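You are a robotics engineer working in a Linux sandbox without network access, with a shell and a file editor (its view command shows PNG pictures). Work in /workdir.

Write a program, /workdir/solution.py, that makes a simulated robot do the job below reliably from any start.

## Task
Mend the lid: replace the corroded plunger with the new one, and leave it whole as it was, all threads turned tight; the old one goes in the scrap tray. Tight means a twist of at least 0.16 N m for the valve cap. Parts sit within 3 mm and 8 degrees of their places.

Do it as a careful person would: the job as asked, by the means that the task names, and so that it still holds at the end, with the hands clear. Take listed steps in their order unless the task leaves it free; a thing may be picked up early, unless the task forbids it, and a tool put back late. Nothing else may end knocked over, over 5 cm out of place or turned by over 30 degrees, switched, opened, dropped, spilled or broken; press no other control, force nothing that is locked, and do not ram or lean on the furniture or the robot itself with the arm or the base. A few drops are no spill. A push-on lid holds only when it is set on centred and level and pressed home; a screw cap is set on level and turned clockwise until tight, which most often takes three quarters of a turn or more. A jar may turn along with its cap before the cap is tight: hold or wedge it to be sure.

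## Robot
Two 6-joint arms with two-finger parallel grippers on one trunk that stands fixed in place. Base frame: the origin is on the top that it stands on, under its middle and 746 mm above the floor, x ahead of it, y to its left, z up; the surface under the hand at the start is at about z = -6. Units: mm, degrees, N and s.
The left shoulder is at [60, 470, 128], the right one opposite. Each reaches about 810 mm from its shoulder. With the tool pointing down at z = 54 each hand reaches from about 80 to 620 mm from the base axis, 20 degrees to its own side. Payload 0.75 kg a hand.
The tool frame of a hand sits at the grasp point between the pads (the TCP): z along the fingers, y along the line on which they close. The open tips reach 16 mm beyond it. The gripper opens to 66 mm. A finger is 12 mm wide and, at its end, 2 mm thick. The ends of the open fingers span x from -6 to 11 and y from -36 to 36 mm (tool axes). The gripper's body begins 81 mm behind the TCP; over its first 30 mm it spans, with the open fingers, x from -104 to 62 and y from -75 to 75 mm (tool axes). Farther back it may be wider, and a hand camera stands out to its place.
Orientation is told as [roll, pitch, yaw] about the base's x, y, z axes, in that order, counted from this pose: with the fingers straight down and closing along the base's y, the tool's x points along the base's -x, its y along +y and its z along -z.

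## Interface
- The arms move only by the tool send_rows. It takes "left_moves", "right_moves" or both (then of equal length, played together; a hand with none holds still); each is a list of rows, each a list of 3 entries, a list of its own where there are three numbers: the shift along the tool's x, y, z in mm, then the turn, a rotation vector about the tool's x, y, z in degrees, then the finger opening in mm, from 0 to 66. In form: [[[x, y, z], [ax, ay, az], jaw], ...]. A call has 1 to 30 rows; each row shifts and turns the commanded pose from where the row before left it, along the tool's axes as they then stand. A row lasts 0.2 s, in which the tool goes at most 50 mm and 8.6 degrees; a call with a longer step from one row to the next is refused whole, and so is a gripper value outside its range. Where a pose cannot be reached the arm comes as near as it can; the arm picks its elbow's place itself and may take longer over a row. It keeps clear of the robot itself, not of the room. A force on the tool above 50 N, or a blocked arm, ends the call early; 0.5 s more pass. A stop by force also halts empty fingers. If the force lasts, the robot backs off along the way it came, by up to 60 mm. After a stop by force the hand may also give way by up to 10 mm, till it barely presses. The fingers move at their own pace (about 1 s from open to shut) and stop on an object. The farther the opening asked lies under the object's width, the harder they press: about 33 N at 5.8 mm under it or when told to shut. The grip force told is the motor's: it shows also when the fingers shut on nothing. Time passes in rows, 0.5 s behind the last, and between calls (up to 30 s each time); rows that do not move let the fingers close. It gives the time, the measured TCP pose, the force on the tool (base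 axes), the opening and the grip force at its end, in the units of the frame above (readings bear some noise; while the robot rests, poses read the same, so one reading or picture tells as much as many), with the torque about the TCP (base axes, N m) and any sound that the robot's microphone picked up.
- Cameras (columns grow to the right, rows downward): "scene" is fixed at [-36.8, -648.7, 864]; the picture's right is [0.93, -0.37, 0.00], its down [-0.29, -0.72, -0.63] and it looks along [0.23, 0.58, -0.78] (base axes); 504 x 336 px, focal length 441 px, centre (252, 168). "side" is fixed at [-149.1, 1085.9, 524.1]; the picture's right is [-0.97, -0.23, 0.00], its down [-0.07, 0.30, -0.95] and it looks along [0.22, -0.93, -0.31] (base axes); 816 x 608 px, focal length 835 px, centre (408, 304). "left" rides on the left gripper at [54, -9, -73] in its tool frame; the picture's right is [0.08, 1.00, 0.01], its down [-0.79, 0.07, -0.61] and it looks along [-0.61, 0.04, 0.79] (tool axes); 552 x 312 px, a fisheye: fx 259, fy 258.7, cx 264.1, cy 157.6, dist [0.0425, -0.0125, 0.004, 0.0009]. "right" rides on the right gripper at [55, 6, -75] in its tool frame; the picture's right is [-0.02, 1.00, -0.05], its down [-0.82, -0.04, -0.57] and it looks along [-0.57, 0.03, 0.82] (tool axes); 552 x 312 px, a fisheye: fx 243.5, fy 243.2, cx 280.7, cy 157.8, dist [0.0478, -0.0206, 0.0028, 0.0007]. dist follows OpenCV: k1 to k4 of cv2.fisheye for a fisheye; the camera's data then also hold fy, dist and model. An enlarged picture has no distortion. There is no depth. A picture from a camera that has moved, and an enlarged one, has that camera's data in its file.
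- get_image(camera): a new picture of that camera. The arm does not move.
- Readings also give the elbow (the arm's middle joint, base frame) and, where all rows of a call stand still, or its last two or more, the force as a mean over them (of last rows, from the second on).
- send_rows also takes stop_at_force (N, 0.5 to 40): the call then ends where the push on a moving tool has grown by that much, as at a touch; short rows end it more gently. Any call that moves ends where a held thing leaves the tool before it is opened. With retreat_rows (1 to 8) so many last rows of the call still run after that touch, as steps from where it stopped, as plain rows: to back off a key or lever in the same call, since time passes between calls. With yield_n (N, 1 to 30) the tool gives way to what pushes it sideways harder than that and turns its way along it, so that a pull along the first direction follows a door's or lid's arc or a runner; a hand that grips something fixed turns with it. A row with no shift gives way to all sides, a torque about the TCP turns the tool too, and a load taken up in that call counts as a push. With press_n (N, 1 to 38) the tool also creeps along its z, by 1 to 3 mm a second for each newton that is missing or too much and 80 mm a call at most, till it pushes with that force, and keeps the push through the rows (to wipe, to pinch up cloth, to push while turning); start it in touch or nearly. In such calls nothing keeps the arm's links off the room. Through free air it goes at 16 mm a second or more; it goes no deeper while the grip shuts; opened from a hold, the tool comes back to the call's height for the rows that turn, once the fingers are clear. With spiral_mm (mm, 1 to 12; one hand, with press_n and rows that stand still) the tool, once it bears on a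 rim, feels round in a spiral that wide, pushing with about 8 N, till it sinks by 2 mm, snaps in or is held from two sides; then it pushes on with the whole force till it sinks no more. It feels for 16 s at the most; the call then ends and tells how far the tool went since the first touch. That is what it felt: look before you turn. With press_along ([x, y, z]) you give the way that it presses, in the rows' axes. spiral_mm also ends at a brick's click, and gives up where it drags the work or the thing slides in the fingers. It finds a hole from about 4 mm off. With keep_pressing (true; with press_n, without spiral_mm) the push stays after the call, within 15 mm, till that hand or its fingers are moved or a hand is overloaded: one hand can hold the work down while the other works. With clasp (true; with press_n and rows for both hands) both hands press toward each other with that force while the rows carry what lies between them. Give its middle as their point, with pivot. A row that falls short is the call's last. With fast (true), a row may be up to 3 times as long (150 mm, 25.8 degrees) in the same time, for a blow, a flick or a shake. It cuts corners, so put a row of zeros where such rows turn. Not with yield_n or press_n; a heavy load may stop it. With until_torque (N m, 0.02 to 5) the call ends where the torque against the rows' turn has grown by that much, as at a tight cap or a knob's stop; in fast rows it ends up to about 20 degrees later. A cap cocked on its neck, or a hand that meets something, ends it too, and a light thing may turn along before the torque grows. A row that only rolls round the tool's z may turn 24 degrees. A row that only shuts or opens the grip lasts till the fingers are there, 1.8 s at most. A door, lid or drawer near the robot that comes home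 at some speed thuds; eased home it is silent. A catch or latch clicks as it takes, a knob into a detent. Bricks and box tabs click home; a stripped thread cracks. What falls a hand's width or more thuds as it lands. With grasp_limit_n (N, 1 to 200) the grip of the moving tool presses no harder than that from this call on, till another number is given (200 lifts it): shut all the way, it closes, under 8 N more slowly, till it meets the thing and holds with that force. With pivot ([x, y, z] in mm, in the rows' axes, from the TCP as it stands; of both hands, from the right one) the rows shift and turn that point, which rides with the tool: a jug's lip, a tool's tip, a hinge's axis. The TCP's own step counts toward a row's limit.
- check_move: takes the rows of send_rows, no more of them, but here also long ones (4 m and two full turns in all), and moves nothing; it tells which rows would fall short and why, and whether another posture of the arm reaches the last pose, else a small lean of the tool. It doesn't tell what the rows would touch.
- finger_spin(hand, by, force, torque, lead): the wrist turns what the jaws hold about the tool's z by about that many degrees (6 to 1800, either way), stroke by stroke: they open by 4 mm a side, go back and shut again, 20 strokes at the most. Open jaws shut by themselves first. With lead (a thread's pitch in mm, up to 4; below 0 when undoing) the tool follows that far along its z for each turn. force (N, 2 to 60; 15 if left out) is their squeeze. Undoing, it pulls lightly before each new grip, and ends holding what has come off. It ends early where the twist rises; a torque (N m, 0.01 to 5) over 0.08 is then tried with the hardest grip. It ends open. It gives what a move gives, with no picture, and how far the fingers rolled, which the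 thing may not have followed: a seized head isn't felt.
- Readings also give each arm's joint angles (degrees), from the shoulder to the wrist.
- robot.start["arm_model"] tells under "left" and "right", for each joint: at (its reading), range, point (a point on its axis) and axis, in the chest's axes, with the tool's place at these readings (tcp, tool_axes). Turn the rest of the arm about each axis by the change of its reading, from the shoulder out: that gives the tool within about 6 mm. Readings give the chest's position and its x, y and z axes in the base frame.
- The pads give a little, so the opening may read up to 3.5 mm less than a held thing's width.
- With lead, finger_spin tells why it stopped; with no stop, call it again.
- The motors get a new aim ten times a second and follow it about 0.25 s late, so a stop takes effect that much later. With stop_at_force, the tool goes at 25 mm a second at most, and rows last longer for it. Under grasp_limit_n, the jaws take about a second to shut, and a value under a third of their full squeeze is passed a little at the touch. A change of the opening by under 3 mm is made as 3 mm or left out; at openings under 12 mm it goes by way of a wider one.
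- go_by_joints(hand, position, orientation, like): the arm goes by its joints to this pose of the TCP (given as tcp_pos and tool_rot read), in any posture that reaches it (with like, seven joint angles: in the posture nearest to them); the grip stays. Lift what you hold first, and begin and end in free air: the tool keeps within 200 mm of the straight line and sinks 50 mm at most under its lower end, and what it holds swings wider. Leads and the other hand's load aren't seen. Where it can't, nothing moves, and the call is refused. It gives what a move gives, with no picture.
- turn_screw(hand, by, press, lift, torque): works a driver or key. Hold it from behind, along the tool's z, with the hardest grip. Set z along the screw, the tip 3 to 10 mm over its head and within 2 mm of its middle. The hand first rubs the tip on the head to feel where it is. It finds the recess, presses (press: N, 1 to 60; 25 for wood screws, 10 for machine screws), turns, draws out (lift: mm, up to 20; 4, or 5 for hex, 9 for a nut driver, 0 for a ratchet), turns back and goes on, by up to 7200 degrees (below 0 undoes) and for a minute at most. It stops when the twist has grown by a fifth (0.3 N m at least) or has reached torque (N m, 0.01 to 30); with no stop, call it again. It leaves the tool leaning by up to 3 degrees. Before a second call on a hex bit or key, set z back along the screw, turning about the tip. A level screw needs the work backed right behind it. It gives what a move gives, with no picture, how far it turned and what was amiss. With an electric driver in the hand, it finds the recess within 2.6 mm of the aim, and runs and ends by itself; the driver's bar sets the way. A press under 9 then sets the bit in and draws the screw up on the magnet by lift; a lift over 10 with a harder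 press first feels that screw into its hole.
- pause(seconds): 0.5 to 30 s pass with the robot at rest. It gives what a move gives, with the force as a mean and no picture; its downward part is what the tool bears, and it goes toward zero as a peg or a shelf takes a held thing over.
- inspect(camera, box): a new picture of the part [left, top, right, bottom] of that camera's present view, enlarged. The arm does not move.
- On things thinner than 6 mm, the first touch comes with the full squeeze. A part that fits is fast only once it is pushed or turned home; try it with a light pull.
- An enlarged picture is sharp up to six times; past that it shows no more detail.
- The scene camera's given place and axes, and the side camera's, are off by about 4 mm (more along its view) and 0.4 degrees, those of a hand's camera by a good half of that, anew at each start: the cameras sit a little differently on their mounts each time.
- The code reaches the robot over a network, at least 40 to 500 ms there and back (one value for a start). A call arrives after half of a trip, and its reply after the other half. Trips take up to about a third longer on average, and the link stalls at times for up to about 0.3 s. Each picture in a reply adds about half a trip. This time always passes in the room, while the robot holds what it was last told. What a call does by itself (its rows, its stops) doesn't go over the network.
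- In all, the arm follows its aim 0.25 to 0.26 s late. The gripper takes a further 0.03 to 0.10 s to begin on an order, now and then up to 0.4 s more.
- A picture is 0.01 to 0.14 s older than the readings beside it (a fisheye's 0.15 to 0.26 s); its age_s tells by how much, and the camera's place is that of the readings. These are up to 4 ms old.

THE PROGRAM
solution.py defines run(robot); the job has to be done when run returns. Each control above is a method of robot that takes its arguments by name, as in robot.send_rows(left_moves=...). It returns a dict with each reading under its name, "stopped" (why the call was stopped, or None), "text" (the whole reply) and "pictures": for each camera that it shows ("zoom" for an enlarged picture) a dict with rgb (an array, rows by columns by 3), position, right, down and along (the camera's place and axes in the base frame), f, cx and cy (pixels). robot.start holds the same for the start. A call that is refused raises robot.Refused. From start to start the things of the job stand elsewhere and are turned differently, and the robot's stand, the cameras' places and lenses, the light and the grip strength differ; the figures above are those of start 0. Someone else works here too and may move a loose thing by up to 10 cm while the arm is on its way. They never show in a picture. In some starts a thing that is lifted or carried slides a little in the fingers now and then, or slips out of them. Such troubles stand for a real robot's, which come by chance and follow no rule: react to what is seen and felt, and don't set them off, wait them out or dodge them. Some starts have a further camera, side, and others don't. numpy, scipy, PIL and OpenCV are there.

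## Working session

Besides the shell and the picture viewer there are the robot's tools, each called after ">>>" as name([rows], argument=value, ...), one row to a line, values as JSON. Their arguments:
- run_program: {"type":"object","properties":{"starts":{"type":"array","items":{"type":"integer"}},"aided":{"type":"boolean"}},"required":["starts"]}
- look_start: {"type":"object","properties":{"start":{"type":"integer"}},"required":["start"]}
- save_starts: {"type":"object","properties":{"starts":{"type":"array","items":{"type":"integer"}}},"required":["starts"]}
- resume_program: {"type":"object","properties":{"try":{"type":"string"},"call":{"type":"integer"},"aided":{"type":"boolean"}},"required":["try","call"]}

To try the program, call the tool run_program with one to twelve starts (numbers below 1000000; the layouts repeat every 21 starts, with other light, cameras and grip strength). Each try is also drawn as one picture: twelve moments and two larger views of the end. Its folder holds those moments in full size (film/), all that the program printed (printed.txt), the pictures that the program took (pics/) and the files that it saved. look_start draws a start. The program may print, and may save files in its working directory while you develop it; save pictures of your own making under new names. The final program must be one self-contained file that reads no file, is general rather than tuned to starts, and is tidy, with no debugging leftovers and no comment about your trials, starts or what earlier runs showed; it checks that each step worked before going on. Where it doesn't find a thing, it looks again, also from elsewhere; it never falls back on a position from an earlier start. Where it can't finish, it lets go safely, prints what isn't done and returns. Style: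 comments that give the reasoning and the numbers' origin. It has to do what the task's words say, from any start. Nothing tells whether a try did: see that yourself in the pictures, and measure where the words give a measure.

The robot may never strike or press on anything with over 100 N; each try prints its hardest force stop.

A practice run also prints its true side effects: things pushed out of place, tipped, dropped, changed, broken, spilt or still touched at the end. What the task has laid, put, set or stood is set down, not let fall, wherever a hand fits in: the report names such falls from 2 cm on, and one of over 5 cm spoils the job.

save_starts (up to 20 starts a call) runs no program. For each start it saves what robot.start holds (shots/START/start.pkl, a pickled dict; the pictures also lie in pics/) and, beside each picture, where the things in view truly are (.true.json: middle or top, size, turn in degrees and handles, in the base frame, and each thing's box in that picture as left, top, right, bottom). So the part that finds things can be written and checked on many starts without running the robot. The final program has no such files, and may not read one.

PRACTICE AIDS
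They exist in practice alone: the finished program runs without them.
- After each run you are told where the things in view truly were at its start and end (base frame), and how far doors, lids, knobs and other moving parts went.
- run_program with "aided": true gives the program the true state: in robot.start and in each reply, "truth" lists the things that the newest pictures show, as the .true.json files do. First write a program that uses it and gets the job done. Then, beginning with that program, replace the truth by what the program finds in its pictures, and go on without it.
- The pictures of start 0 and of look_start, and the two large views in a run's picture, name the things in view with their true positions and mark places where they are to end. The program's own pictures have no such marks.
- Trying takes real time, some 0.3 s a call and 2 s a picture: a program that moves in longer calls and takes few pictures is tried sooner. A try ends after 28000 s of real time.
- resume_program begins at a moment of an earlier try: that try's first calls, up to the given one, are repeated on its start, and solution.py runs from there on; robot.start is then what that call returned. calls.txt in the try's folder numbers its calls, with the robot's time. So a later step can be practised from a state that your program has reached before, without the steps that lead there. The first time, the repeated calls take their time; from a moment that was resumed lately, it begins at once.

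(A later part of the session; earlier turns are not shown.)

```bash
cd /workdir && cat src/10_geom.py src/20_arm.py src/40_hand.py
```

```text
"""Mend the cooker lid: cap off, corroded plunger into the scrap tray, new plunger in, cap on and tight.

The fixed cameras only tell roughly where things are. Each grip and each fit is aimed with the hand's own
camera, by fitting the outline of the part to the edges in its picture. Units: mm, degrees, N and N m.
"""
from contextlib import suppress
from functools import cached_property
from itertools import product

import cv2
import numpy as np
from scipy.optimize import least_squares
from scipy.spatial.transform import Rotation

UP = np.array([0.0, 0.0, 1.0])
FLAT = np.array([1.0, 1.0, 0.0])
TOOL_DOWN = np.diag([-1.0, 1.0, -1.0])   # the tool's axes at roll = pitch = yaw = 0
OPEN = 66.0                              # widest opening of the fingers
TIP = 16.0                               # the fingertips reach this far beyond the TCP
MIDDLE = np.array([165.0, 0.0, -6.0])    # the table between the arms: its middle at the height that is given,
HALF = (235.0, 440.0)                    # and its half size as far as the hands reach


class Trouble(Exception):
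    """A step did not work."""


class LidMoved(Trouble):
    """The lid has to be found again."""


def turn(vector):
    """Rotation matrix of a rotation vector in degrees."""
    return cv2.Rodrigues(np.radians(np.asarray(vector, float)))[0]


def turn_of(matrix):
    """Rotation vector in degrees of a rotation matrix."""
    return Rotation.from_matrix(matrix).as_rotvec(degrees=True)


def norm(v):
    return np.linalg.norm(v, axis=-1)


def unit(v):
    return v / (norm(v)[..., None] + 1e-12)


def wrap(angle):
    return (angle + 180.0) % 360.0 - 180.0


def bearing(v):
    return float(np.degrees(np.arctan2(v[1], v[0])))


def heading(angle):
    a = np.radians(angle)
    return np.stack([np.cos(a), np.sin(a), 0.0 * a], -1)


def best(pairs):
    """The pair (score, thing) with the highest score."""
    return max(pairs, key=lambda pair: pair[0], default=(0.0, None))


def tool_axes(yaw, lean, bank=0.0):
    """lean swings the fingers forward, the camera's side down; only bank tilts the line on which they close."""
    return turn(yaw * UP) @ turn([bank, -lean, 0.0]) @ TOOL_DOWN


def lean_for(axis):
    """The lean at which this direction, given in the tool's axes, points up."""
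    return bearing([-axis[2], -axis[0]])


def lattice(*spans):
    """The points of a box about zero, given as (half size, step) for x, y and z."""
    ticks = [np.arange(-round(half / step), round(half / step) + 1) * float(step) for half, step in spans]
    return np.stack(np.meshgrid(*ticks, indexing="ij"), -1).squeeze()


def grid(*spans):
    return lattice(*spans).reshape(-1, 3)


class Arm:
    """One arm: its kinematics, and moves that allow for its soft, sticky joints."""

    JOINTS = [0, 1, 3, 4, 5, 6]          # the third of the seven listed joints is fixed
    # Measured: each joint trails its command by this many degrees before it slides ...
    BAND = np.array([0.35, 0.6, 0.35, 0.12, 0.15, 0.12])
    # ... and beyond that acts as a spring of this many N m per radian.
    SPRING = np.array([48.0, 134.0, 190.0, 48.0, 40.0, 30.0])
    WRIST, REACH = 200.0, 600.0          # from the TCP to the wrist, and from there to the shoulder (606 if straight)
    STILL = (np.zeros(3), np.zeros(3))

    def __init__(self, robot, hand):
        self.robot, self.hand, self.other = robot, hand, None
        self.sign = 1.0 if hand == "right" else -1.0   # the left arm counts its first and last joint the other way
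        model = robot.start["arm_model"][hand]
        chest = np.array(robot.start["chest position"])
        self.q_model = np.array(model["at"])[self.JOINTS]
        self.points = np.array(model["point"])[self.JOINTS] + chest
        self.axes = unit(np.array(model["axis"])[self.JOINTS])
        self.limits = np.array(model["range"])[self.JOINTS]
        self.tcp_model = np.array(model["tcp"]) + chest
        self.rot_model = Rotation.from_matrix(np.array(model["tool_axes"]).T).as_matrix()
        self.shoulder = self.points[1]
        self.bias = np.zeros(6)          # sag of each joint under its command, learnt on the way
        self.lead = np.zeros(6)          # how far each joint's command is put ahead for its friction
        self.skew = np.zeros(3)          # true minus read angle about the three wrist axes
        self.pushing = 0.0               # the force by which the command is wound downwards
        self.note(robot.start)
        self.aim = (self.pos, self.rot_read)
        self.yaw, self.lean, self.bank = self.attitude()   # as last asked for
        self.jaw = OPEN

    def forward(self, q):
        """TCP, tool axes and Jacobian (mm and degrees per degree) at the joint angles q."""
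        rot, shift, axes, points = np.eye(3), np.zeros(3), [], []
        for axis, point, angle in zip(self.axes, self.points, q - self.q_model):
            axes.append(rot @ axis)
            points.append(rot @ point + shift)
            step = turn(axis * angle)
            shift = shift + rot @ (point - step @ point)
            rot = rot @ step
        pos, axes = rot @ self.tcp_model + shift, np.array(axes)
        jacobian = np.vstack([np.radians(np.cross(axes, pos - np.array(points)).T), axes.T])
        return pos, rot @ self.rot_model, jacobian

    def inverse(self, pos, rot, q):
        q = np.array(q, float)
        for _ in range(30):
            at, axes, jacobian = self.forward(q)
            miss = np.r_[pos - at, turn_of(rot @ axes.T)]
            if abs(miss).max() < 2e-3:
                break
            step = np.linalg.solve(jacobian.T @ jacobian + 1e-4 * np.eye(6), jacobian.T @ miss)
            q += step * min(1.0, 20.0 / abs(step).max())
        return q

    def correction(self, q):
        """Rotation from the tool's axes as read to the true ones."""
        return turn(self.forward(q)[2][3:, 3:] @ self.skew)

    def note(self, reply):
        hand = self.hand
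        self.pos = np.array(reply[hand + "_tcp_pos"], float)
        self.rot_read = Rotation.from_euler("xyz", reply[hand + "_tool_rot"], degrees=True).as_matrix() @ TOOL_DOWN
        self.q = self.inverse(self.pos, self.rot_read, np.array(reply[hand + "_joint angles"])[self.JOINTS])
        self.width = reply[hand + "_gripper_width"]
        self.force = np.array(reply[hand + "_contact_force"])
        self.twist = reply[hand + "_moment"][2]

    @property
    def rot(self):
        return self.correction(self.q) @ self.rot_read

    def attitude(self):
        """Yaw, lean and bank as they truly are."""
        rot = self.rot
        tilt = unit(np.cross(rot[:, 2], UP)) * bearing([-rot[2, 2], norm(rot[:2, 2])])
        yaw = bearing(turn(-tilt) @ rot[:, 1]) - 90.0
        return yaw, -tilt @ heading(yaw + 90.0), tilt @ heading(yaw)

    def azimuth(self, pos):
        return bearing(pos - self.shoulder)

    def roll(self, pos, yaw):
        """How far the wrist is turned from its middle, clockwise as seen from above."""
        return wrap(self.azimuth(pos) - yaw)

    def posture(self, pos, axes, q):
        """Joint angles near q that truly give this pose, or None if it is out of reach."""
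        for _ in range(2):
            q = self.inverse(pos, self.correction(q).T @ axes, q)
        fine = norm(self.forward(q)[0] - pos) < 0.5 and (self.limits[:, 0] < q).all() and (q < self.limits[:, 1]).all()
        return q if fine else None

    def reaches(self, pos, yaw=None, lean=0.0, bank=0.0):
        """Whether the pose is in easy reach: elbow and wrist not stretched straight, and the roll off its stops."""
        yaw = self.azimuth(pos) if yaw is None else yaw
        axes = tool_axes(yaw, lean, bank)
        wrist = pos - self.WRIST * axes[:, 2]
        if not 180 < norm(wrist - self.shoulder) < self.REACH or abs(self.roll(pos, yaw)) > 155:
            return False
        if wrist[1] * self.sign > 0 and wrist[0] < 50:   # the trunk would be in the forearm's way
            return False
        q = self.posture(pos, axes, np.array([self.sign * self.azimuth(wrist), 20, 90, 0, 70, self.sign * self.roll(pos, yaw)]))
        return q is not None and abs(q[3]) < 100 and 25 < q[4] < 120 and abs(q[5]) < 165

    def play(self, rows):
        """Send rows and keep track of the commanded pose."""
        for first in range(0, len(rows), 30):
            part = rows[first:first + 30]
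            moves = [[list(map(float, s)), list(map(float, t)), float(self.jaw)] for s, t in part]
            reply = self.robot.send_rows(**{self.hand + "_moves": moves})
            self.note(reply)
            self.other.note(reply)
            if reply["stopped"] or "now the measured one" in reply["text"] or "out of reach" in reply["text"]:
                for arm in (self, self.other):   # both arms then go on from where they are
                    arm.aim = (arm.pos, arm.rot_read)
                raise Trouble(reply["stopped"] or f"the {self.hand} arm fell short")
            for shift, twist in part:
                self.aim = (self.aim[0] + self.aim[1] @ shift, self.aim[1] @ turn(twist))

    def command(self, joints):
        """Lead the commanded pose through these joint angles, and rest till a picture would be sharp."""
        rows, (pos, rot) = [], self.aim
        for q in joints:
            to, axes, _ = self.forward(q)
            twist = turn_of(rot.T @ axes)
            count = int(max(norm(to - pos) / 49.0, norm(twist) / 8.5)) + 1   # a row's limits
            rows += [((rot @ turn(twist * i / count)).T @ (to - pos) / count, twist / count) for i in range(count)]
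            pos, rot = to, axes
        self.play(rows + [self.STILL])

    def glide(self, pos, yaw=None, lean=None, bank=None, step=30.0, detour=None):
        """Go straight to pos, step mm a row, to within about 3 mm. Each joint's command leads by its friction
        band, so that the tool keeps to the line."""
        pos, begin, (yaw_now, *tilt_now) = np.array(pos, float), self.q, self.attitude()
        yaw, lean, bank = (old if new is None else new for old, new in zip((self.yaw, self.lean, self.bank), (yaw, lean, bank)))
        roll_now, roll, tilting = self.roll(self.pos, yaw_now), self.roll(pos, yaw), np.subtract((lean, bank), tilt_now)
        count = int(max(norm(pos - self.pos) / step, abs(roll - roll_now) / 7.0, norm(tilting) / 4.0)) + 1
        path, q = [], self.q
        for t in np.arange(1, count + 1) / count:
            point = self.pos + t * (pos - self.pos)
            point = detour(point) if detour else point
            axes = tool_axes(self.azimuth(point) - roll_now - t * (roll - roll_now), *(tilt_now + t * tilting))
            then = self.posture(point, axes, q)
            if then is None:
                raise Trouble(f"the {self.hand} arm does not reach {point.round()}")
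            self.lead = 0.9 * self.BAND * np.where(abs(then - q) * count > 0.04, np.sign(then - q), 0.0)
            path.append(then + self.bias + self.lead)
            q = then
        self.yaw, self.lean, self.bank, self.pushing = yaw, lean, bank, 0.0
        self.command(path)
        slid = (self.q - begin) * np.sign(self.lead) > 0.5
        self.bias = np.where(slid, np.clip(self.bias + 0.7 * (q - self.q), -3.0, 3.0), self.bias)

    def shift(self, by):
        self.command([self.inverse(self.aim[0] + by, self.aim[1], self.q)])

    def nudge(self, pos, drop):
        """Sink by about drop, and steer towards the plumb line through pos.

        The robot follows small turns only in jumps of half a degree, so this is a pure shift. And the elbow
        must not turn back through its friction band: it bends as the tool sinks, and two to three times as
        fast as the tool comes in towards the shoulder."""
        out = heading(self.azimuth(pos))
        across = self.forward(self.q)[2][:3, 0]   # mm per degree of the first joint
        reach, swing = np.clip(0.7 * (pos - self.pos) @ out, -drop / 2, drop / 3), (pos - self.pos) @ unit(across)
        lead = 0.9 * self.BAND[0] * np.sign(swing) if abs(swing) > 0.4 else self.lead[0]
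        self.shift(reach * out - (drop + 1.5 * min(reach, 0.0)) * UP
                   + swing * unit(across) * (swing * lead > 0) + 0.85 * (lead - self.lead[0]) * across)
        self.lead[0] = lead

    def settle(self, pos, yaw=None, lean=None, within=0.8):
        """Come down onto pos from 12 mm above it, which leaves room to steer out what a glide is off."""
        for _ in range(3):
            self.glide(pos + 12.0 * UP + heading(self.azimuth(pos)), yaw, lean, step=10.0)
            for _ in range(10):
                if self.pos[2] > pos[2] + 1.0:
                    self.nudge(pos, np.clip(self.pos[2] - pos[2], 1.5, 3.5))
            dbg('settle', self.pos - pos, quiet=norm((self.pos - pos) * FLAT) < within and abs(self.pos - pos)[2] < 2)
            if norm((self.pos - pos) * FLAT) < within:
                break
            within += 0.2

    def lower(self, pos):
        """Sink to pos. Returns True if something holds the tool up: 6 mm of command, which in free air
        bring it down by 2 mm at least, hardly move it then, or the force grows by more than friction explains."""
        heights, forces = [np.inf, np.inf, self.pos[2]], []
        while self.pos[2] > pos[2]:
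            forces.append(self.force[2])
            self.nudge((pos + self.pos) / 2 if heights[-2] - heights[-1] > 0.5 else self.pos, 2.0)
            heights.append(self.pos[2])
            if heights[-4] - heights[-1] < 1.0 or self.force[2] > np.median(forces) + 10.0:
                self.shift(5.0 * UP)
                return True
        return False

    def spin(self, angle, step=23.0):
        """Roll the wrist clockwise, step degrees a row."""
        count = int(abs(angle) / step) + 1
        self.play([(np.zeros(3), UP * angle / count)] * count)
        self.yaw = self.attitude()[0]

    def fingers(self, opening):
        self.jaw = opening
        self.play([self.STILL] * 3)

    def push(self, force):
        """Bear straight down with this force: wind each joint's spring by the torque that it needs."""
        torque = np.degrees(self.forward(self.q)[2][2]) / 1000.0 * (self.pushing - force)
        now, self.pushing = self.inverse(*self.aim, self.q), force
        self.command([now + share * np.degrees(torque / self.SPRING) for share in (0.25, 0.5, 0.75, 1.0)])


def enlarge(robot, camera, view, point, radius):
    """An enlarged picture of what lies within radius of a point, as far as the camera's field goes."""
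    point = np.asarray(point, float)
    half = int(min(view.focal[0] * np.arctan(radius / norm(point - view.eye)), view.size[1] / 2))
    middle = np.clip(view.project(point), half, view.size - half).astype(int)
    return robot.inspect(camera=camera, box=np.r_[middle - half, middle + half].tolist())["pictures"]["zoom"]


class FixedCamera:
    def __init__(self, robot, name):
        self.robot, self.name, self.whole = robot, name, View(robot.start["pictures"][name])

    def look(self, point=None, radius=None):
        if point is None:
            return View(self.robot.get_image(camera=self.name)["pictures"][self.name])
        return View(enlarge(self.robot, self.name, self.whole, point, radius))


def round_trunk(point):
    """The nearest point at which the gripper, 110 wide at its bracket, can turn freely beside the trunk's pole."""
    pole = np.array([-30.0, 0.0, point[2]])   # it leans back: this is where it is at the gripper's height
    return pole + unit(point - pole) * max(norm(point - pole), 155.0)


class Hand(Arm):
    """An arm with its camera, and with what it holds."""

    def __init__(self, robot, hand):
        super().__init__(robot, hand)
        self.lens = robot.start["pictures"][hand]
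        self.eye_told = self.rot_read.T @ (self.lens["position"] - self.pos)
        self.eye_axes = self.rot_read.T @ camera_axes(self.lens)
        self.eye = self.eye_told         # in the tool's axes; find_eye() puts it right
        self.level = MIDDLE[2]           # the table's height as this arm reads it
        self.trued = False               # whether skew, eye and level have been measured
        self.held = None                 # the held part's pose in the tool's axes

    def snap(self, point=None, radius=None):
        """A picture: the whole fisheye, or enlarged round a point that is given in the tool's axes."""
        if point is None:
            return self.robot.get_image(camera=self.hand)["pictures"][self.hand]
        return enlarge(self.robot, self.hand, View(self.lens, self.eye, self.eye_axes), point, radius)

    def find_eye(self):
        """The camera sits some millimetres off its given place: measure it against the open fingers."""
        view = View(self.snap([3, 0, 10], 48), self.eye_told, self.eye_axes)
        fingers = Pose(finger_edges(self.width), np.zeros(3), np.eye(3), 1.0)
        fingers = fingers.search(view, grid((9, 1), (8, 1), (10, 2)), 1.0)[1].fit(view, [3, 3, 3, 0, 0, 0])
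        dbg('eye', fingers.pos, fingers.score(view), pic=(view, fingers))
        if fingers.score(view) > 0.5:
            self.eye = self.eye_told - fingers.pos

    def view_from(self, picture, pos, rot):
        """The picture as taken with the tool at pos and rot, with the fingers blanked out."""
        view = View(picture, pos + rot @ self.eye, rot @ self.eye_axes)
        for side in (-1, 1):
            view.hide(pos + np.vstack([finger(side, self.width, back) for back in (0, 70)]) @ rot.T)
        return view

    def view_of(self, picture):
        read = camera_axes(picture) @ self.eye_axes.T   # a picture tells the tool's pose finer than the readings do
        pos, rot = picture["position"] - read @ self.eye_told, self.correction(self.q) @ read
        view = self.view_from(picture, pos, rot)
        if self.held:
            view.hide(self.held.carried(pos, rot).hull())
        return view

    def look(self, point=None, radius=None):
        return self.view_of(self.snap(None if point is None else (point - self.pos) @ self.rot, radius))

    def over(self, pos):
        """The point above pos from which a held part (34 below the TCP) passes over the lid (62 high)."""
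        return pos * FLAT + max(pos[2], self.level + 108.0) * UP

    def before(self, pos, back=120.0):
        """A point over the way from the shoulder to pos."""
        return self.over(pos - back * heading(self.azimuth(pos)))

    def drawn_in(self, pos, attitude=(0.0, 0.0)):
        """The point nearest to pos, at its height, that the tool reaches."""
        out = pos - self.WRIST * tool_axes(*attitude)[:, 2] - self.shoulder
        return pos - unit(out * FLAT) * max(norm(out * FLAT) - np.sqrt((self.REACH - 8) ** 2 - out[2] ** 2), 0.0)

    def serves(self, pos, yaw=None, lean=0.0, bank=0.0):
        return self.reaches(self.over(pos), yaw, lean, bank) and (not lean and not bank or (
            self.reaches(pos, yaw, lean, bank) and self.reaches(self.drawn_in(self.over(pos)), yaw)))

    def travel(self, pos, yaw, lean=0.0, bank=0.0):
        """Go up, across with the tool upright and clear of the trunk, and down to pos."""
        pos, now, then = np.array(pos, float), (self.yaw, self.lean, self.bank), (yaw, lean, bank)
        if norm((pos - self.pos) * FLAT) > 25 or abs(wrap(np.subtract(now, then))).max() > 17:
            leave, arrive = self.drawn_in(self.over(self.pos)), self.drawn_in(self.over(pos))
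            legs = [(self.drawn_in(self.over(self.pos), now), now, None), (leave, (self.yaw, 0.0, 0.0), None),
                    (round_trunk(leave), (self.yaw, 0.0, 0.0), None), (round_trunk(arrive), (yaw, 0.0, 0.0), round_trunk),
                    (arrive, (yaw, 0.0, 0.0), None), (self.drawn_in(self.over(pos), then), then, None)]
            last = self.pos
            for point, attitude, detour in legs:
                if norm(point - last) > 3 or attitude != (self.yaw, self.lean, self.bank):
                    self.glide(point, *attitude, detour=detour)
                    last = point
        self.glide(pos, *then, step=15.0)

    def park(self):
        """Beside the arm's own foot, out of the other arm's way and high over the pot."""
        pos = np.array([240.0, -420.0 * self.sign, 250.0])
        if norm(self.pos - pos) > 20:
            back = np.minimum(self.pos, [200.0, np.inf, np.inf])   # first away from the leaflet
            self.travel(self.drawn_in(self.over(back)), self.yaw)
            self.travel(pos, 0.0)

    def grip(self, pose):
        """Shut the fingers on the part that stands at pose."""
        self.fingers(0.0)
        self.held = pose.carried(-self.pos @ self.rot, self.rot.T)
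        across = np.ptp(self.held.hull()[:, 1])
        dbg('grip', self.width, across, self.held.pos, self.held.rot[:, 2])
        if not 0.4 * across < self.width < across + 3:
            raise Trouble("the fingers missed the part")
        if abs(self.held.rot[1, 2]) < 0.7:   # the flat pads centre a round part and turn it into their plane
            axis, middle = self.held.rot[:, 2], self.held.middle()
            self.held = self.held.nudged([0, -middle[1], 0], np.degrees(np.cross(axis, unit(axis * [1, 0, 1]))), middle)

    def check_load(self):
        """See how the part now sits in the fingers: it may have slid or swung between the pads."""
        if self.width < 4:
            raise Trouble("the part slipped out of the fingers")
        middle = self.held.middle()
        view = self.view_from(self.snap(middle, 32), np.zeros(3), np.eye(3))
        found = []
        for swing in range(-30, 31, 6):
            score, pose = self.held.nudged(0, [0, swing, 0], middle).search(view, grid((6, 0.6), (1.2, 0.6), (8, 0.8)), 0.5)
            found.append((score - 0.003 * abs(swing) - 0.01 * norm(pose.middle() - middle), pose))
        pose = best(found)[1].fit(view, [1, 1, 1, 1, 2, 0])
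        dbg('load', self.held.pos, '->', pose.pos, np.degrees(pose.rot[:2, 2]), round(pose.score(view, 3), 2), np.round([f[0] for f in found], 2), pic=(view, pose))
        if pose.score(view, 3) > 0.3:
            self.held = pose

    def release(self):
        self.fingers(min(self.width + 18.0, OPEN))
        self.held = None
```

```bash
cd /workdir && cat src/45_find.py src/50_bench.py
```

```text
def peaks(scores, places, apart, count):
    """Indices of the best places, no two of them nearer than apart."""
    scores, found = scores.copy(), []
    while len(found) < count and scores.max() > 0:
        found.append(scores.argmax())
        scores[norm(places - places[found[-1]]) < apart] = 0
    return found


def rims(view, scale):
    """Places on the table where the picture shows a circle like the lid's rim, the likeliest first."""
    shifts = grid((HALF[0], 4), (HALF[1], 4), (0, 1))
    poses = [Pose(RIM, MIDDLE, np.eye(3), scale * ratio) for ratio in (0.9, 0.95, 1.0, 1.05, 1.1)]
    slack = np.maximum(2.0, 5 * view.pixels_per_mm(MIDDLE + shifts))[:, None]
    scores = np.array([view.match(*(part[::3] for part in pose.outline(view)), shifts, slack) for pose in poses])
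    found = [poses[scores[:, i].argmax()].nudged(shifts[i]) for i in peaks(scores.max(0), shifts, 50, 3)]
    return [pose.slid(view.eye, scale / pose.scale) for pose in found]


def fittings(lid):
    """The lid without its rim and boss: the edges that tell how it is turned."""
    return lid.as_(Shape(lid.shape.pieces, [ring for ring in lid.shape.rings if ring[0]], lid.shape.lines))


def turned_to_fit(view, lid):
    """The lid turned about its axis till its fittings lie best on the picture's edges."""
    turned = [lid.nudged(0, yaw * lid.rot[:, 2]) for yaw in range(0, 360, 3)]
    return max(turned, key=lambda pose: fittings(pose).score(view, 2.5 * view.pixels_per_mm(lid.pos)))


def blobs(view, part, middle, half):
    """Points within half (x, y) of middle where a patch of the part's size and tint stands out."""
    points = middle + lattice((half[0], 2), (half[1], 2), (0, 1))
    tones, seen = view.tones(points)
    if seen.sum() < 100:
        return []
    tint = tones @ part.tint
    tint = np.clip(128 + 100 * np.where(seen, tint - np.median(tint[seen]), 0), 0, 255).astype(np.uint8)
    excess = np.clip((tint.astype(np.float32) - cv2.medianBlur(tint, 4 * int(part.radius) + 1)) / 100, 0, 0.4)
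    small, large = (cv2.GaussianBlur(excess, (0, 0), k * part.radius) for k in (0.35, 1.2))
    scores, points = (seen * (small - 1.3 * large - 0.02)).ravel(), points.reshape(-1, 3)
    return points[peaks(scores, points, 25, 4)]


def tinted(view, pose, tint):
    """How well the pose's silhouette, and not its surroundings, has the tint: up to 1."""
    pixels = view.project(pose.hull())
    middle, ways = (pixels.min(0) + pixels.max(0)) / 2, heading(np.arange(0, 360, 10.0))[:, :2]
    with np.errstate(divide="ignore"):
        edge = (((pixels - middle) @ ways.T).max(0) / np.maximum(ways @ ways.T, 0.0)).min(1)[:, None] * ways
    rows, columns, seen = view.cells(middle + np.array([0.3, 0.5, 0.65, 0.8, 1.3, 1.5, 1.9, 2.2])[:, None, None] * edge)
    if seen[:4].mean() < 0.7 or not seen[6:].any():
        return 0.0
    green = np.median(view.tone[rows[:4], columns[:4]] @ VERDIGRIS) > 0.22   # brass has up to 0.11, verdigris from 0.33
    if green != (tint == VERDIGRIS).all():
        return 0.0
    tones = view.tone[rows, columns] @ tint
    share = np.clip((tones - np.median(tones[6:][seen[6:]])) / 0.1 - 0.4, 0, 1) * seen
    glare = view.rgb[rows, columns].max(-1) > 240        # a highlight has no colour: it counts half
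    return float(np.maximum(share, 0.5 * glare)[:4].mean() - np.maximum(share, 0.5 * glare)[4:6].mean())


def sight(view, part, scale, middle, half):
    """What may be the part, on its foot, head or side on the level of middle, as a list of (score, pose)."""
    centre = UP * part.height / 2 * scale
    ways = [(np.eye(3), centre[2]), (turn([180, 0, 0]), centre[2])]
    ways += [(turn(yaw * UP) @ turn([0, 90, 0]), part.radius * scale) for yaw in range(0, 360, 15)]
    step, sightings = part.radius / 6, []
    for point in blobs(view, part, middle + centre, half):
        poses = [Pose(part.shape, view.on_level(view.project(point), middle[2] + up) - rot @ centre, rot, scale)
                 for rot, up in ways]
        found = [pose.search(view, grid((7 * step, step), (7 * step, step), (0, 1)), step) for pose in poses]
        fine, fitted = max(1.0, 0.4 * view.pixels_per_mm(point)), []
        for _, pose in found[:2] + sorted(found[2:], key=lambda pair: -pair[0])[:3]:
            pose = pose.search(view, grid((1.5 * step, step / 4), (1.5 * step, step / 4), (0, 1)), step / 4)[1]
            pose = pose.fit(view, [3, 3, 0.5, 0, 0, 10], fine * np.array([3, 2, 1.5]))
            fitted.append((pose.score(view, 1.6 * fine) * tinted(view, pose, part.tint), pose))
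        sightings.append(best(fitted))
    return sightings


def either_way(view, pose):
    """A fallen part fitted finely, as it is and end for end, since its two ends look much alike."""
    middle, fine, fitted = pose.middle(), max(1.0, 0.4 * view.pixels_per_mm(pose.pos)), []
    shifts = grid((3, 0.6), (3, 0.6), (15, 2.5)) @ [*view.axes.T[:2], unit(middle - view.eye)]
    for flip, yaw in product((0, 180), (0, -5, 5)):
        tried = pose.nudged(0, flip * pose.rot[:, 0], middle).nudged(0, yaw * UP, middle)
        tried = tried.search(view, shifts, 0.5)[1].fit(view, [3, 3, 3, 2, 2, 10], fine * np.array([3, 2, 1.5, 1]))
        fitted.append((tried.score(view, 1.2 * fine), tried))
    return best(fitted)[1]


def tray_in(view, level, lid):
    """The middle of the red tray, as far as the picture shows it, or None."""
    points = MIDDLE * FLAT + (level + 12) * UP + lattice((HALF[0], 3), (HALF[1], 3), (0, 1))   # at half its height
    view.hide(lid.hull())   # it mirrors the tray, and its brass looks reddish
    tones, seen = view.tones(points)
    red = seen & (tones @ RED > 0.37)   # log(red / green) is up to 0.2 on a brown table, and from 0.5 on the tray
    mask = cv2.morphologyEx(red.astype(np.uint8), cv2.MORPH_OPEN, np.ones((2, 2)))
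    for contour in sorted(cv2.findContours(mask, cv2.RETR_EXTERNAL, cv2.CHAIN_APPROX_NONE)[0], key=len, reverse=True):
        inside = cv2.fillConvexPoly(np.zeros_like(mask), cv2.convexHull(contour), 1) > 0
        if 3000 < 9 * inside.sum() < 20000:   # it covers about 11000 square mm
            return points[inside].mean(0) - 12 * UP
    return None


def distance_to(mask):
    return cv2.distanceTransform((~mask).astype(np.uint8), cv2.DIST_L2, 5)


class Table:
    """A map of where the table is bare, and of the room that this leaves for a hand."""

    CELL = 3.0

    def __init__(self):
        self.points = MIDDLE * FLAT + lattice((HALF[0] + 60, self.CELL), (HALF[1] + 60, self.CELL), (0, 1))
        self.bare = np.zeros(self.points.shape[:2], bool)
        self.to_thing = self.to_bare = self.to_tall = np.zeros(self.bare.shape)

    def see(self, view, level, without=None):
        """Take in a picture: bare table has the table's colour and no edges. A close picture of a part
        overrules what was known, and that part (without) does not count as being in the way."""
        points = self.points + level * UP
        rows, columns, seen = view.cells(view.project(points))
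        seen &= unit(view.eye - points)[..., 2] > 0.35
        inner = seen & (abs(points - MIDDLE)[..., :2] < (150, 340)).all(-1)
        sample = seen & self.bare if (seen & self.bare).sum() > 200 else inner
        if not sample.any():
            return
        off = cv2.medianBlur(view.tone, 3)[rows, columns]
        off -= np.median(off[sample], 0)
        edge = cv2.dilate(np.hypot(*view.gradient[:2]), np.ones((2, 2)))[rows, columns]
        light = off.mean(-1)
        bare = (np.ptp(off, axis=-1) < 0.2) & (-0.7 < light) & (light < 0.45) & (edge < 0.03 + 2 * np.median(edge[sample]))
        if without is None:
            self.bare |= bare & seen
        else:
            view.hide(without.hull(), 0.04)
            bare |= ~view.tones(points)[1]
            self.bare = np.where(seen & (norm(points - without.pos) < 90), bare, self.bare | bare & seen)
        self.bare = cv2.medianBlur(self.bare.astype(np.uint8), 3) > 0
        patches = cv2.connectedComponents(self.bare.astype(np.uint8))[1]
        table = self.bare & np.isin(patches, patches[self.points[..., 0] < 230])   # islands far out are grey drawings
        self.to_thing, self.to_bare = distance_to(~table) * self.CELL, distance_to(table) * self.CELL
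        # What is broad and lies round the work is taken to be tall: the leaflet, the pot, the arms' feet.
        outer = (self.points[..., 0] > 320) | (abs(self.points[..., 1]) > 410)
        self.to_tall = distance_to(outer & (self.to_bare > 35)) * self.CELL - 35

    def at(self, points):
        """The map's indices for these points."""
        cells = np.rint((points - self.points[0, 0])[..., :2] / self.CELL).astype(int)
        return tuple(np.clip(cells, 0, np.array(self.bare.shape) - 1).T)


class Bench:
    """What is known of the things on the table, and how to learn more."""

    def __init__(self, robot):
        self.hands = [Hand(robot, "left"), Hand(robot, "right")]
        self.hands[0].other, self.hands[1].other = self.hands[::-1]
        self.hand = None                 # the one at work; the other is parked or holds the lid
        self.cameras = [FixedCamera(robot, name) for name in ("scene", "side") if name in robot.start["pictures"]]
        self.table, self.lid, self.tray = Table(), None, None
        # A plunger's head, 14 above its foot and 13 high, rests on the seat, and the cap goes over that head.
        self.cap = Part("valve cap", CAP, BRASS, SEAT_TOP + 13, NUT_TOP + 0.5, VALVE)
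        self.old = Part("corroded plunger", PLUNGER, VERDIGRIS, SEAT_TOP, SEAT_TOP - 14, VALVE)
        self.new = Part("new plunger", PLUNGER, BRASS, SEAT_TOP, SEAT_TOP - 14, LOST)
        self.parts = [self.cap, self.old, self.new]

    def valve(self, height=SEAT_TOP):
        return self.lid.at([VALVE_X, 0, height])

    def on_valve(self, part):
        return Pose(part.shape, self.valve(part.home + part.rise), self.lid.rot, self.lid.scale)

    def lid_shape(self):
        """The lid with the outermost part that is on its valve."""
        for part in self.parts:
            if part.place == VALVE:
                return LID + part.top.moved(VALVE_X, part.home + part.rise)
        return LID + SEAT_MOUTH

    def hand_for(self, *points):
        """The hand that reaches the first point, and if it can be the others too; of two such, the nearer one."""
        return min(self.hands, key=lambda hand: ([not hand.serves(p) for p in points], norm(points[0] - hand.shoulder)))

    def use(self, hand):
        self.hand = hand
        hand.other.park()
        if not hand.trued:
            self.true_up(hand)
        return hand

    def lookouts(self):
        """Cameras to search with, one after the other: the fixed ones, then each hand's from several places."""
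        for hand in sorted(self.hands, key=lambda hand: -abs(hand.pos[1])):
            hand.park()
        yield from self.cameras
        for hand in self.hands:
            for side, yaw in ((290, 0), (140, 0), (0, 0), (0, 180), (140, 180), (290, 180)):
                hand.travel([190.0 if yaw else 140.0, -side * hand.sign, 210.0], yaw)
                yield hand
            hand.park()

    def lid_from(self, camera, view):
        """The lid, if this camera's whole view shows it and an enlarged picture bears that out."""
        for rim in rims(view, self.lid.scale if self.lid else 1.0):
            close = camera.look(rim.pos + 15 * UP, 110)
            rim = best(rim.nudged(farther * (rim.pos - close.eye)).search(close, grid((10, 1), (10, 1), (0, 1)), 2.0)
                       for farther in np.linspace(-0.06, 0.06, 7))[1]
            rim = rim.fit(close, [100, 100, 100, 2, 2, 0], (12, 9, 6, 4, 3))
            lid = turned_to_fit(close, rim.as_(self.lid_shape())).fit(close, [20, 20, 20, 2, 2, 5])
            dbg('lid_from', lid.as_(RIM).score(close), fittings(lid).score(close), lid.pos, lid.scale, pic=(close, lid))
            if lid.as_(RIM).score(close) * fittings(lid).score(close) > 0.2 and lid.rot[2, 2] > 0.98:
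                return lid
        return None

    def find_lid(self):
        for camera in self.lookouts():
            view = camera.look()
            self.table.see(view, MIDDLE[2])
            lid = self.lid_from(camera, view)
            if lid:   # size and distance look alike, but it has to lie on the table
                lid = lid.slid(view.eye, (MIDDLE[2] - view.eye[2]) / (lid.pos[2] - view.eye[2]))
                self.lid = Pose(LID, lid.pos, turn(bearing(lid.rot[:, 0]) * UP), (self.lid or lid).scale)
                return
        raise Trouble("no camera shows the lid")

    def view_lid(self, hand, back=90.0, height=230.0):
        """Look at the whole lid from this far back along the arm; it need not be just where it was thought to be."""
        for attempt in range(2):
            if attempt:
                self.find_lid()
                for other in self.hands:
                    other.park()
            yaw = hand.azimuth(self.lid.pos)
            pos = self.lid.pos * FLAT - back * heading(yaw) + height * UP
            pos[0] = np.clip(pos[0], 140.0, 250.0)   # between the trunk and the leaflet
            hand.travel(hand.drawn_in(pos + 15 * UP) - 15 * UP, yaw)
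            whole = hand.snap()
            lid = self.lid_from(hand, hand.view_of(whole))
            if lid:
                self.lid = lid
                return whole
        raise Trouble(f"the {hand.hand} hand's camera does not show the lid")

    def true_up(self, hand):
        """Measure the wrist's skew and the lid's size: from two places, the lid has to look level and unmoved."""
        shots = []
        for back, height in ((90.0, 230.0), (20.0, 115.0)):
            whole = self.view_lid(hand, back, height)
            shots.append((hand.q, hand.pos, hand.rot_read, whole,
                          self.lid.carried(-hand.pos @ hand.rot - hand.eye, hand.rot.T)))
        hand.find_eye()
        doubt = 0.004 if hand.other.trued else 0.03   # in the size known so far

        def lids(guess):
            hand.skew = guess[:3]
            return [seen.slid(0.0, guess[3]).nudged(hand.eye).carried(pos, hand.correction(q) @ read)
                    for q, pos, read, _, seen in shots]

        def misfit(guess):   # each term over its scatter: 0.3 degrees of tilt, 0.5 mm, 3 degrees of roll
            far, near = lids(guess)
            return np.r_[far.rot[:2, 2] / 0.005, near.rot[:2, 2] / 0.005, (far.pos - near.pos) / 0.5,
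                         guess[2] / 3.0, (guess[3] - 1.0) / doubt]

        self.lid = lids(least_squares(misfit, np.r_[hand.skew, 1.0]).x)[1]
        hand.level, hand.trued = self.lid.pos[2], True
        self.table.see(hand.view_of(shots[0][3]), hand.level)
        dbg('trued', hand.hand, hand.skew, self.lid.scale * 150, self.lid.pos, truth=True)

    def watch_rim(self, tilt=0.3):
        """The lid's rim as the working hand's camera shows it from near the valve: (view, pose)."""
        view = self.hand.look(self.lid.at([VALVE_X / 2, 0, 20]), 100)
        rim = Pose(RIM, self.lid.pos * FLAT + self.hand.level * UP, turn(bearing(self.lid.rot[:, 0]) * UP), self.lid.scale)
        rim = rim.search(view, grid((36, 2), (36, 2), (0, 1)), 2.0)[1].fit(view, [3, 3, 3, tilt, tilt, 0], (8, 6, 4, 3, 2))
        dbg('rim', rim.score(view), rim.pos, np.degrees(rim.rot[:2, 2]), pic=(view, rim), quiet=True)
        if rim.score(view) < 0.4:
            raise LidMoved("the lid is not where it was")
        return view, rim

    def fit_lid(self, view, rim, part):
        """Find how the lid is turned on this rim, and how high the part stands on it. Returns how well that fits."""
        lid, found = turned_to_fit(view, rim.as_(self.lid_shape())), []
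        for part.rise in np.arange(-0.7, 8.0, 0.7) if part.place == VALVE else [0.0]:
            pose = lid.as_(self.lid_shape()).fit(view, [3, 3, 3, 0.3, 0.3, 3], (5, 3, 2, 2))
            found.append((fittings(pose).score(view) * pose.score(view), (pose, part.rise)))
        lid, part.rise = best(found)[1]
        score = fittings(lid).score(view)
        self.lid = lid if score > 0.3 else rim
        dbg('lid', rim.score(view), score, 'valve', lid.at([VALVE_X, 0, SEAT_TOP]), 'yaw %.1f' % bearing(lid.rot[:, 0]), 'rise %.1f' % part.rise, pic=(view, lid), truth=True)
        return score

    def watch_lid(self):
        if self.fit_lid(*self.watch_rim(), self.cap) < 0.3:
            raise LidMoved("the valve does not look as it should")

    def find_tray(self):
        for camera in self.lookouts():
            self.tray = tray_in(camera.look(), MIDDLE[2], self.lid.as_(self.lid_shape()))
            dbg('tray', self.tray)
            if self.tray is not None:
                return
        raise Trouble("no camera shows the scrap tray")

    def may_be(self, part, pose):
        """Whether a sighting can be the part: on the table or in the tray, and not something else that is known."""
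        point = pose.middle()
        others = [other.pose.middle() for other in self.parts if other is not part and other.place in (TABLE, TRAY)]
        if sum(norm((point - other) * FLAT) < 20 for other in 2 * others + part.vain) >= 2:   # one look may have erred
            return False
        if norm((point - self.lid.pos) * FLAT) < 65 * self.lid.scale:
            return False
        return point[0] < 280 or self.table.to_bare[self.table.at(point)] < 15   # not a drawing on the leaflet

    def find(self, part):
        """Search the whole table. The part is a few pixels wide, so each view is gone through in enlarged tiles."""
        tiles, doubtful = MIDDLE + grid((130, 130), (300, 150), (0, 1)), []
        for camera in self.lookouts():
            whole = camera.look()
            self.table.see(whole, MIDDLE[2])
            cells = MIDDLE + grid((HALF[0] - 25, 20), (HALF[1] - 60, 20), (0, 1))
            cells, found = cells[whole.tones(cells)[1]], []
            for _ in range(8):
                if len(cells) > 10:
                    view = camera.look(max(tiles, key=lambda tile: (norm(cells - tile) < 150).sum()), 150)
                    cells = cells[~np.all([view.tones(cells + way)[1] for way in 25 * heading(np.arange(0, 360, 90))], 0)]
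                    found += [pair for pair in sight(view, part, self.lid.scale, MIDDLE, HALF) if self.may_be(part, pair[1])]
                    if best(found)[0] > 0.55:
                        break
            closer = []
            for score, pose in sorted(found, key=lambda pair: -pair[0])[:3]:
                if score > 0.25 and best(closer)[0] < 0.5:
                    view = camera.look(pose.middle(), 50)
                    closer += sight(view, part, self.lid.scale, pose.middle() * FLAT + MIDDLE * UP, (40, 40))
                    dbg('find', part.name, round(score, 2), pose.pos, [round(c[0], 2) for c in closer], pic=(view, best(closer)[1]))
            doubtful += [pair for pair in closer if self.may_be(part, pair[1])]
            if best(doubtful)[0] > 0.42:
                break
        score, part.pose = best(doubtful)
        if score < 0.3:
            part.vain = []
            raise Trouble(f"no camera shows the {part.name}")
        part.place = TABLE

    def spot(self, part, floor=0.0):
        """Measure the part's pose on the table with the working hand's camera, from close by."""
        hand, point = self.hand, part.pose.middle()
        view = hand.look(point, 50)
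        levels = hand.level + floor + np.array([0, -8, 8] if abs(hand.lean) > 10 else [0])   # leaning, it misreads its height
        score, pose = best(pair for z in levels for pair in sight(view, part, self.lid.scale, point * FLAT + z * UP, (50, 50)))
        dbg('spot', part.name, round(score, 2), pose and pose.middle(), pose and pose.rot[:, 2], 'level %.1f' % hand.level, pic=(view, pose), truth=True)
        if score < 0.33:
            part.place = LOST
            part.vain.append(point)
            raise Trouble(f"the {part.name} is not where it was")
        part.pose = pose if pose.rot[2, 2] > 0.7 else either_way(view, pose)
        dbg('fine', part.pose.middle(), part.pose.rot[:, 2], part.pose.score(view, 3), pic=(view, part.pose), quiet=part.pose is pose)

    def crowding(self, part, pos, *attitude):
        """How cramped a hand is that comes in this pose for the part, or (None) to hold the lid: 0 where it has room."""
        balls = hand_balls(part.opening if part else 0.0)
        points, radii = pos + balls[:, :3] @ tool_axes(*attitude).T, balls[:, 3]
        heights, cells, scale = points[:, 2] - radii - self.lid.pos[2], self.table.at(points), self.lid.scale
        low = np.maximum(self.table.to_thing[cells] - self.table.to_bare[cells] - radii, heights - 25)   # as the tray
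        if part:
            known = [(self.lid.pos, 75 * scale, 12), (self.lid.pos, 50 * scale, 62)]
        else:   # only the vent weight, which sits loose, has to be kept clear of
            known = [(self.lid.at([-VALVE_X, 0, 0]), 20 * scale, 52)]
            low[norm((points - self.lid.pos) * FLAT) < 90 * scale] = np.inf
        known += [(other.pose.middle(), other.height / 2 + 5, other.height + 3)
                  for other in self.parts if other is not part and other.place == TABLE]
        for middle, radius, top in known:
            low = np.minimum(low, np.maximum(norm((points - middle) * FLAT) - radius - radii, heights - top))
        # The trunk, measured in pictures: a foot in three steps, then a pole that leans back.
        axis = np.outer(np.maximum(points[:, 2] - 125, 0), [-0.42, 0, 0])
        trunk = norm((points - axis) * FLAT) - np.interp(heights, [55, 60, 75, 80, 125, 135], [55, 42, 42, 33, 33, 20])
        tall = np.minimum(trunk, self.table.to_tall[cells]) - radii
        return 2.0 * max(0.0, 5.0 - low.min()) + 2.0 * max(0.0, 15.0 - tall.min()) + 8.0 * max(0.0, 3.0 - tall.min())
```

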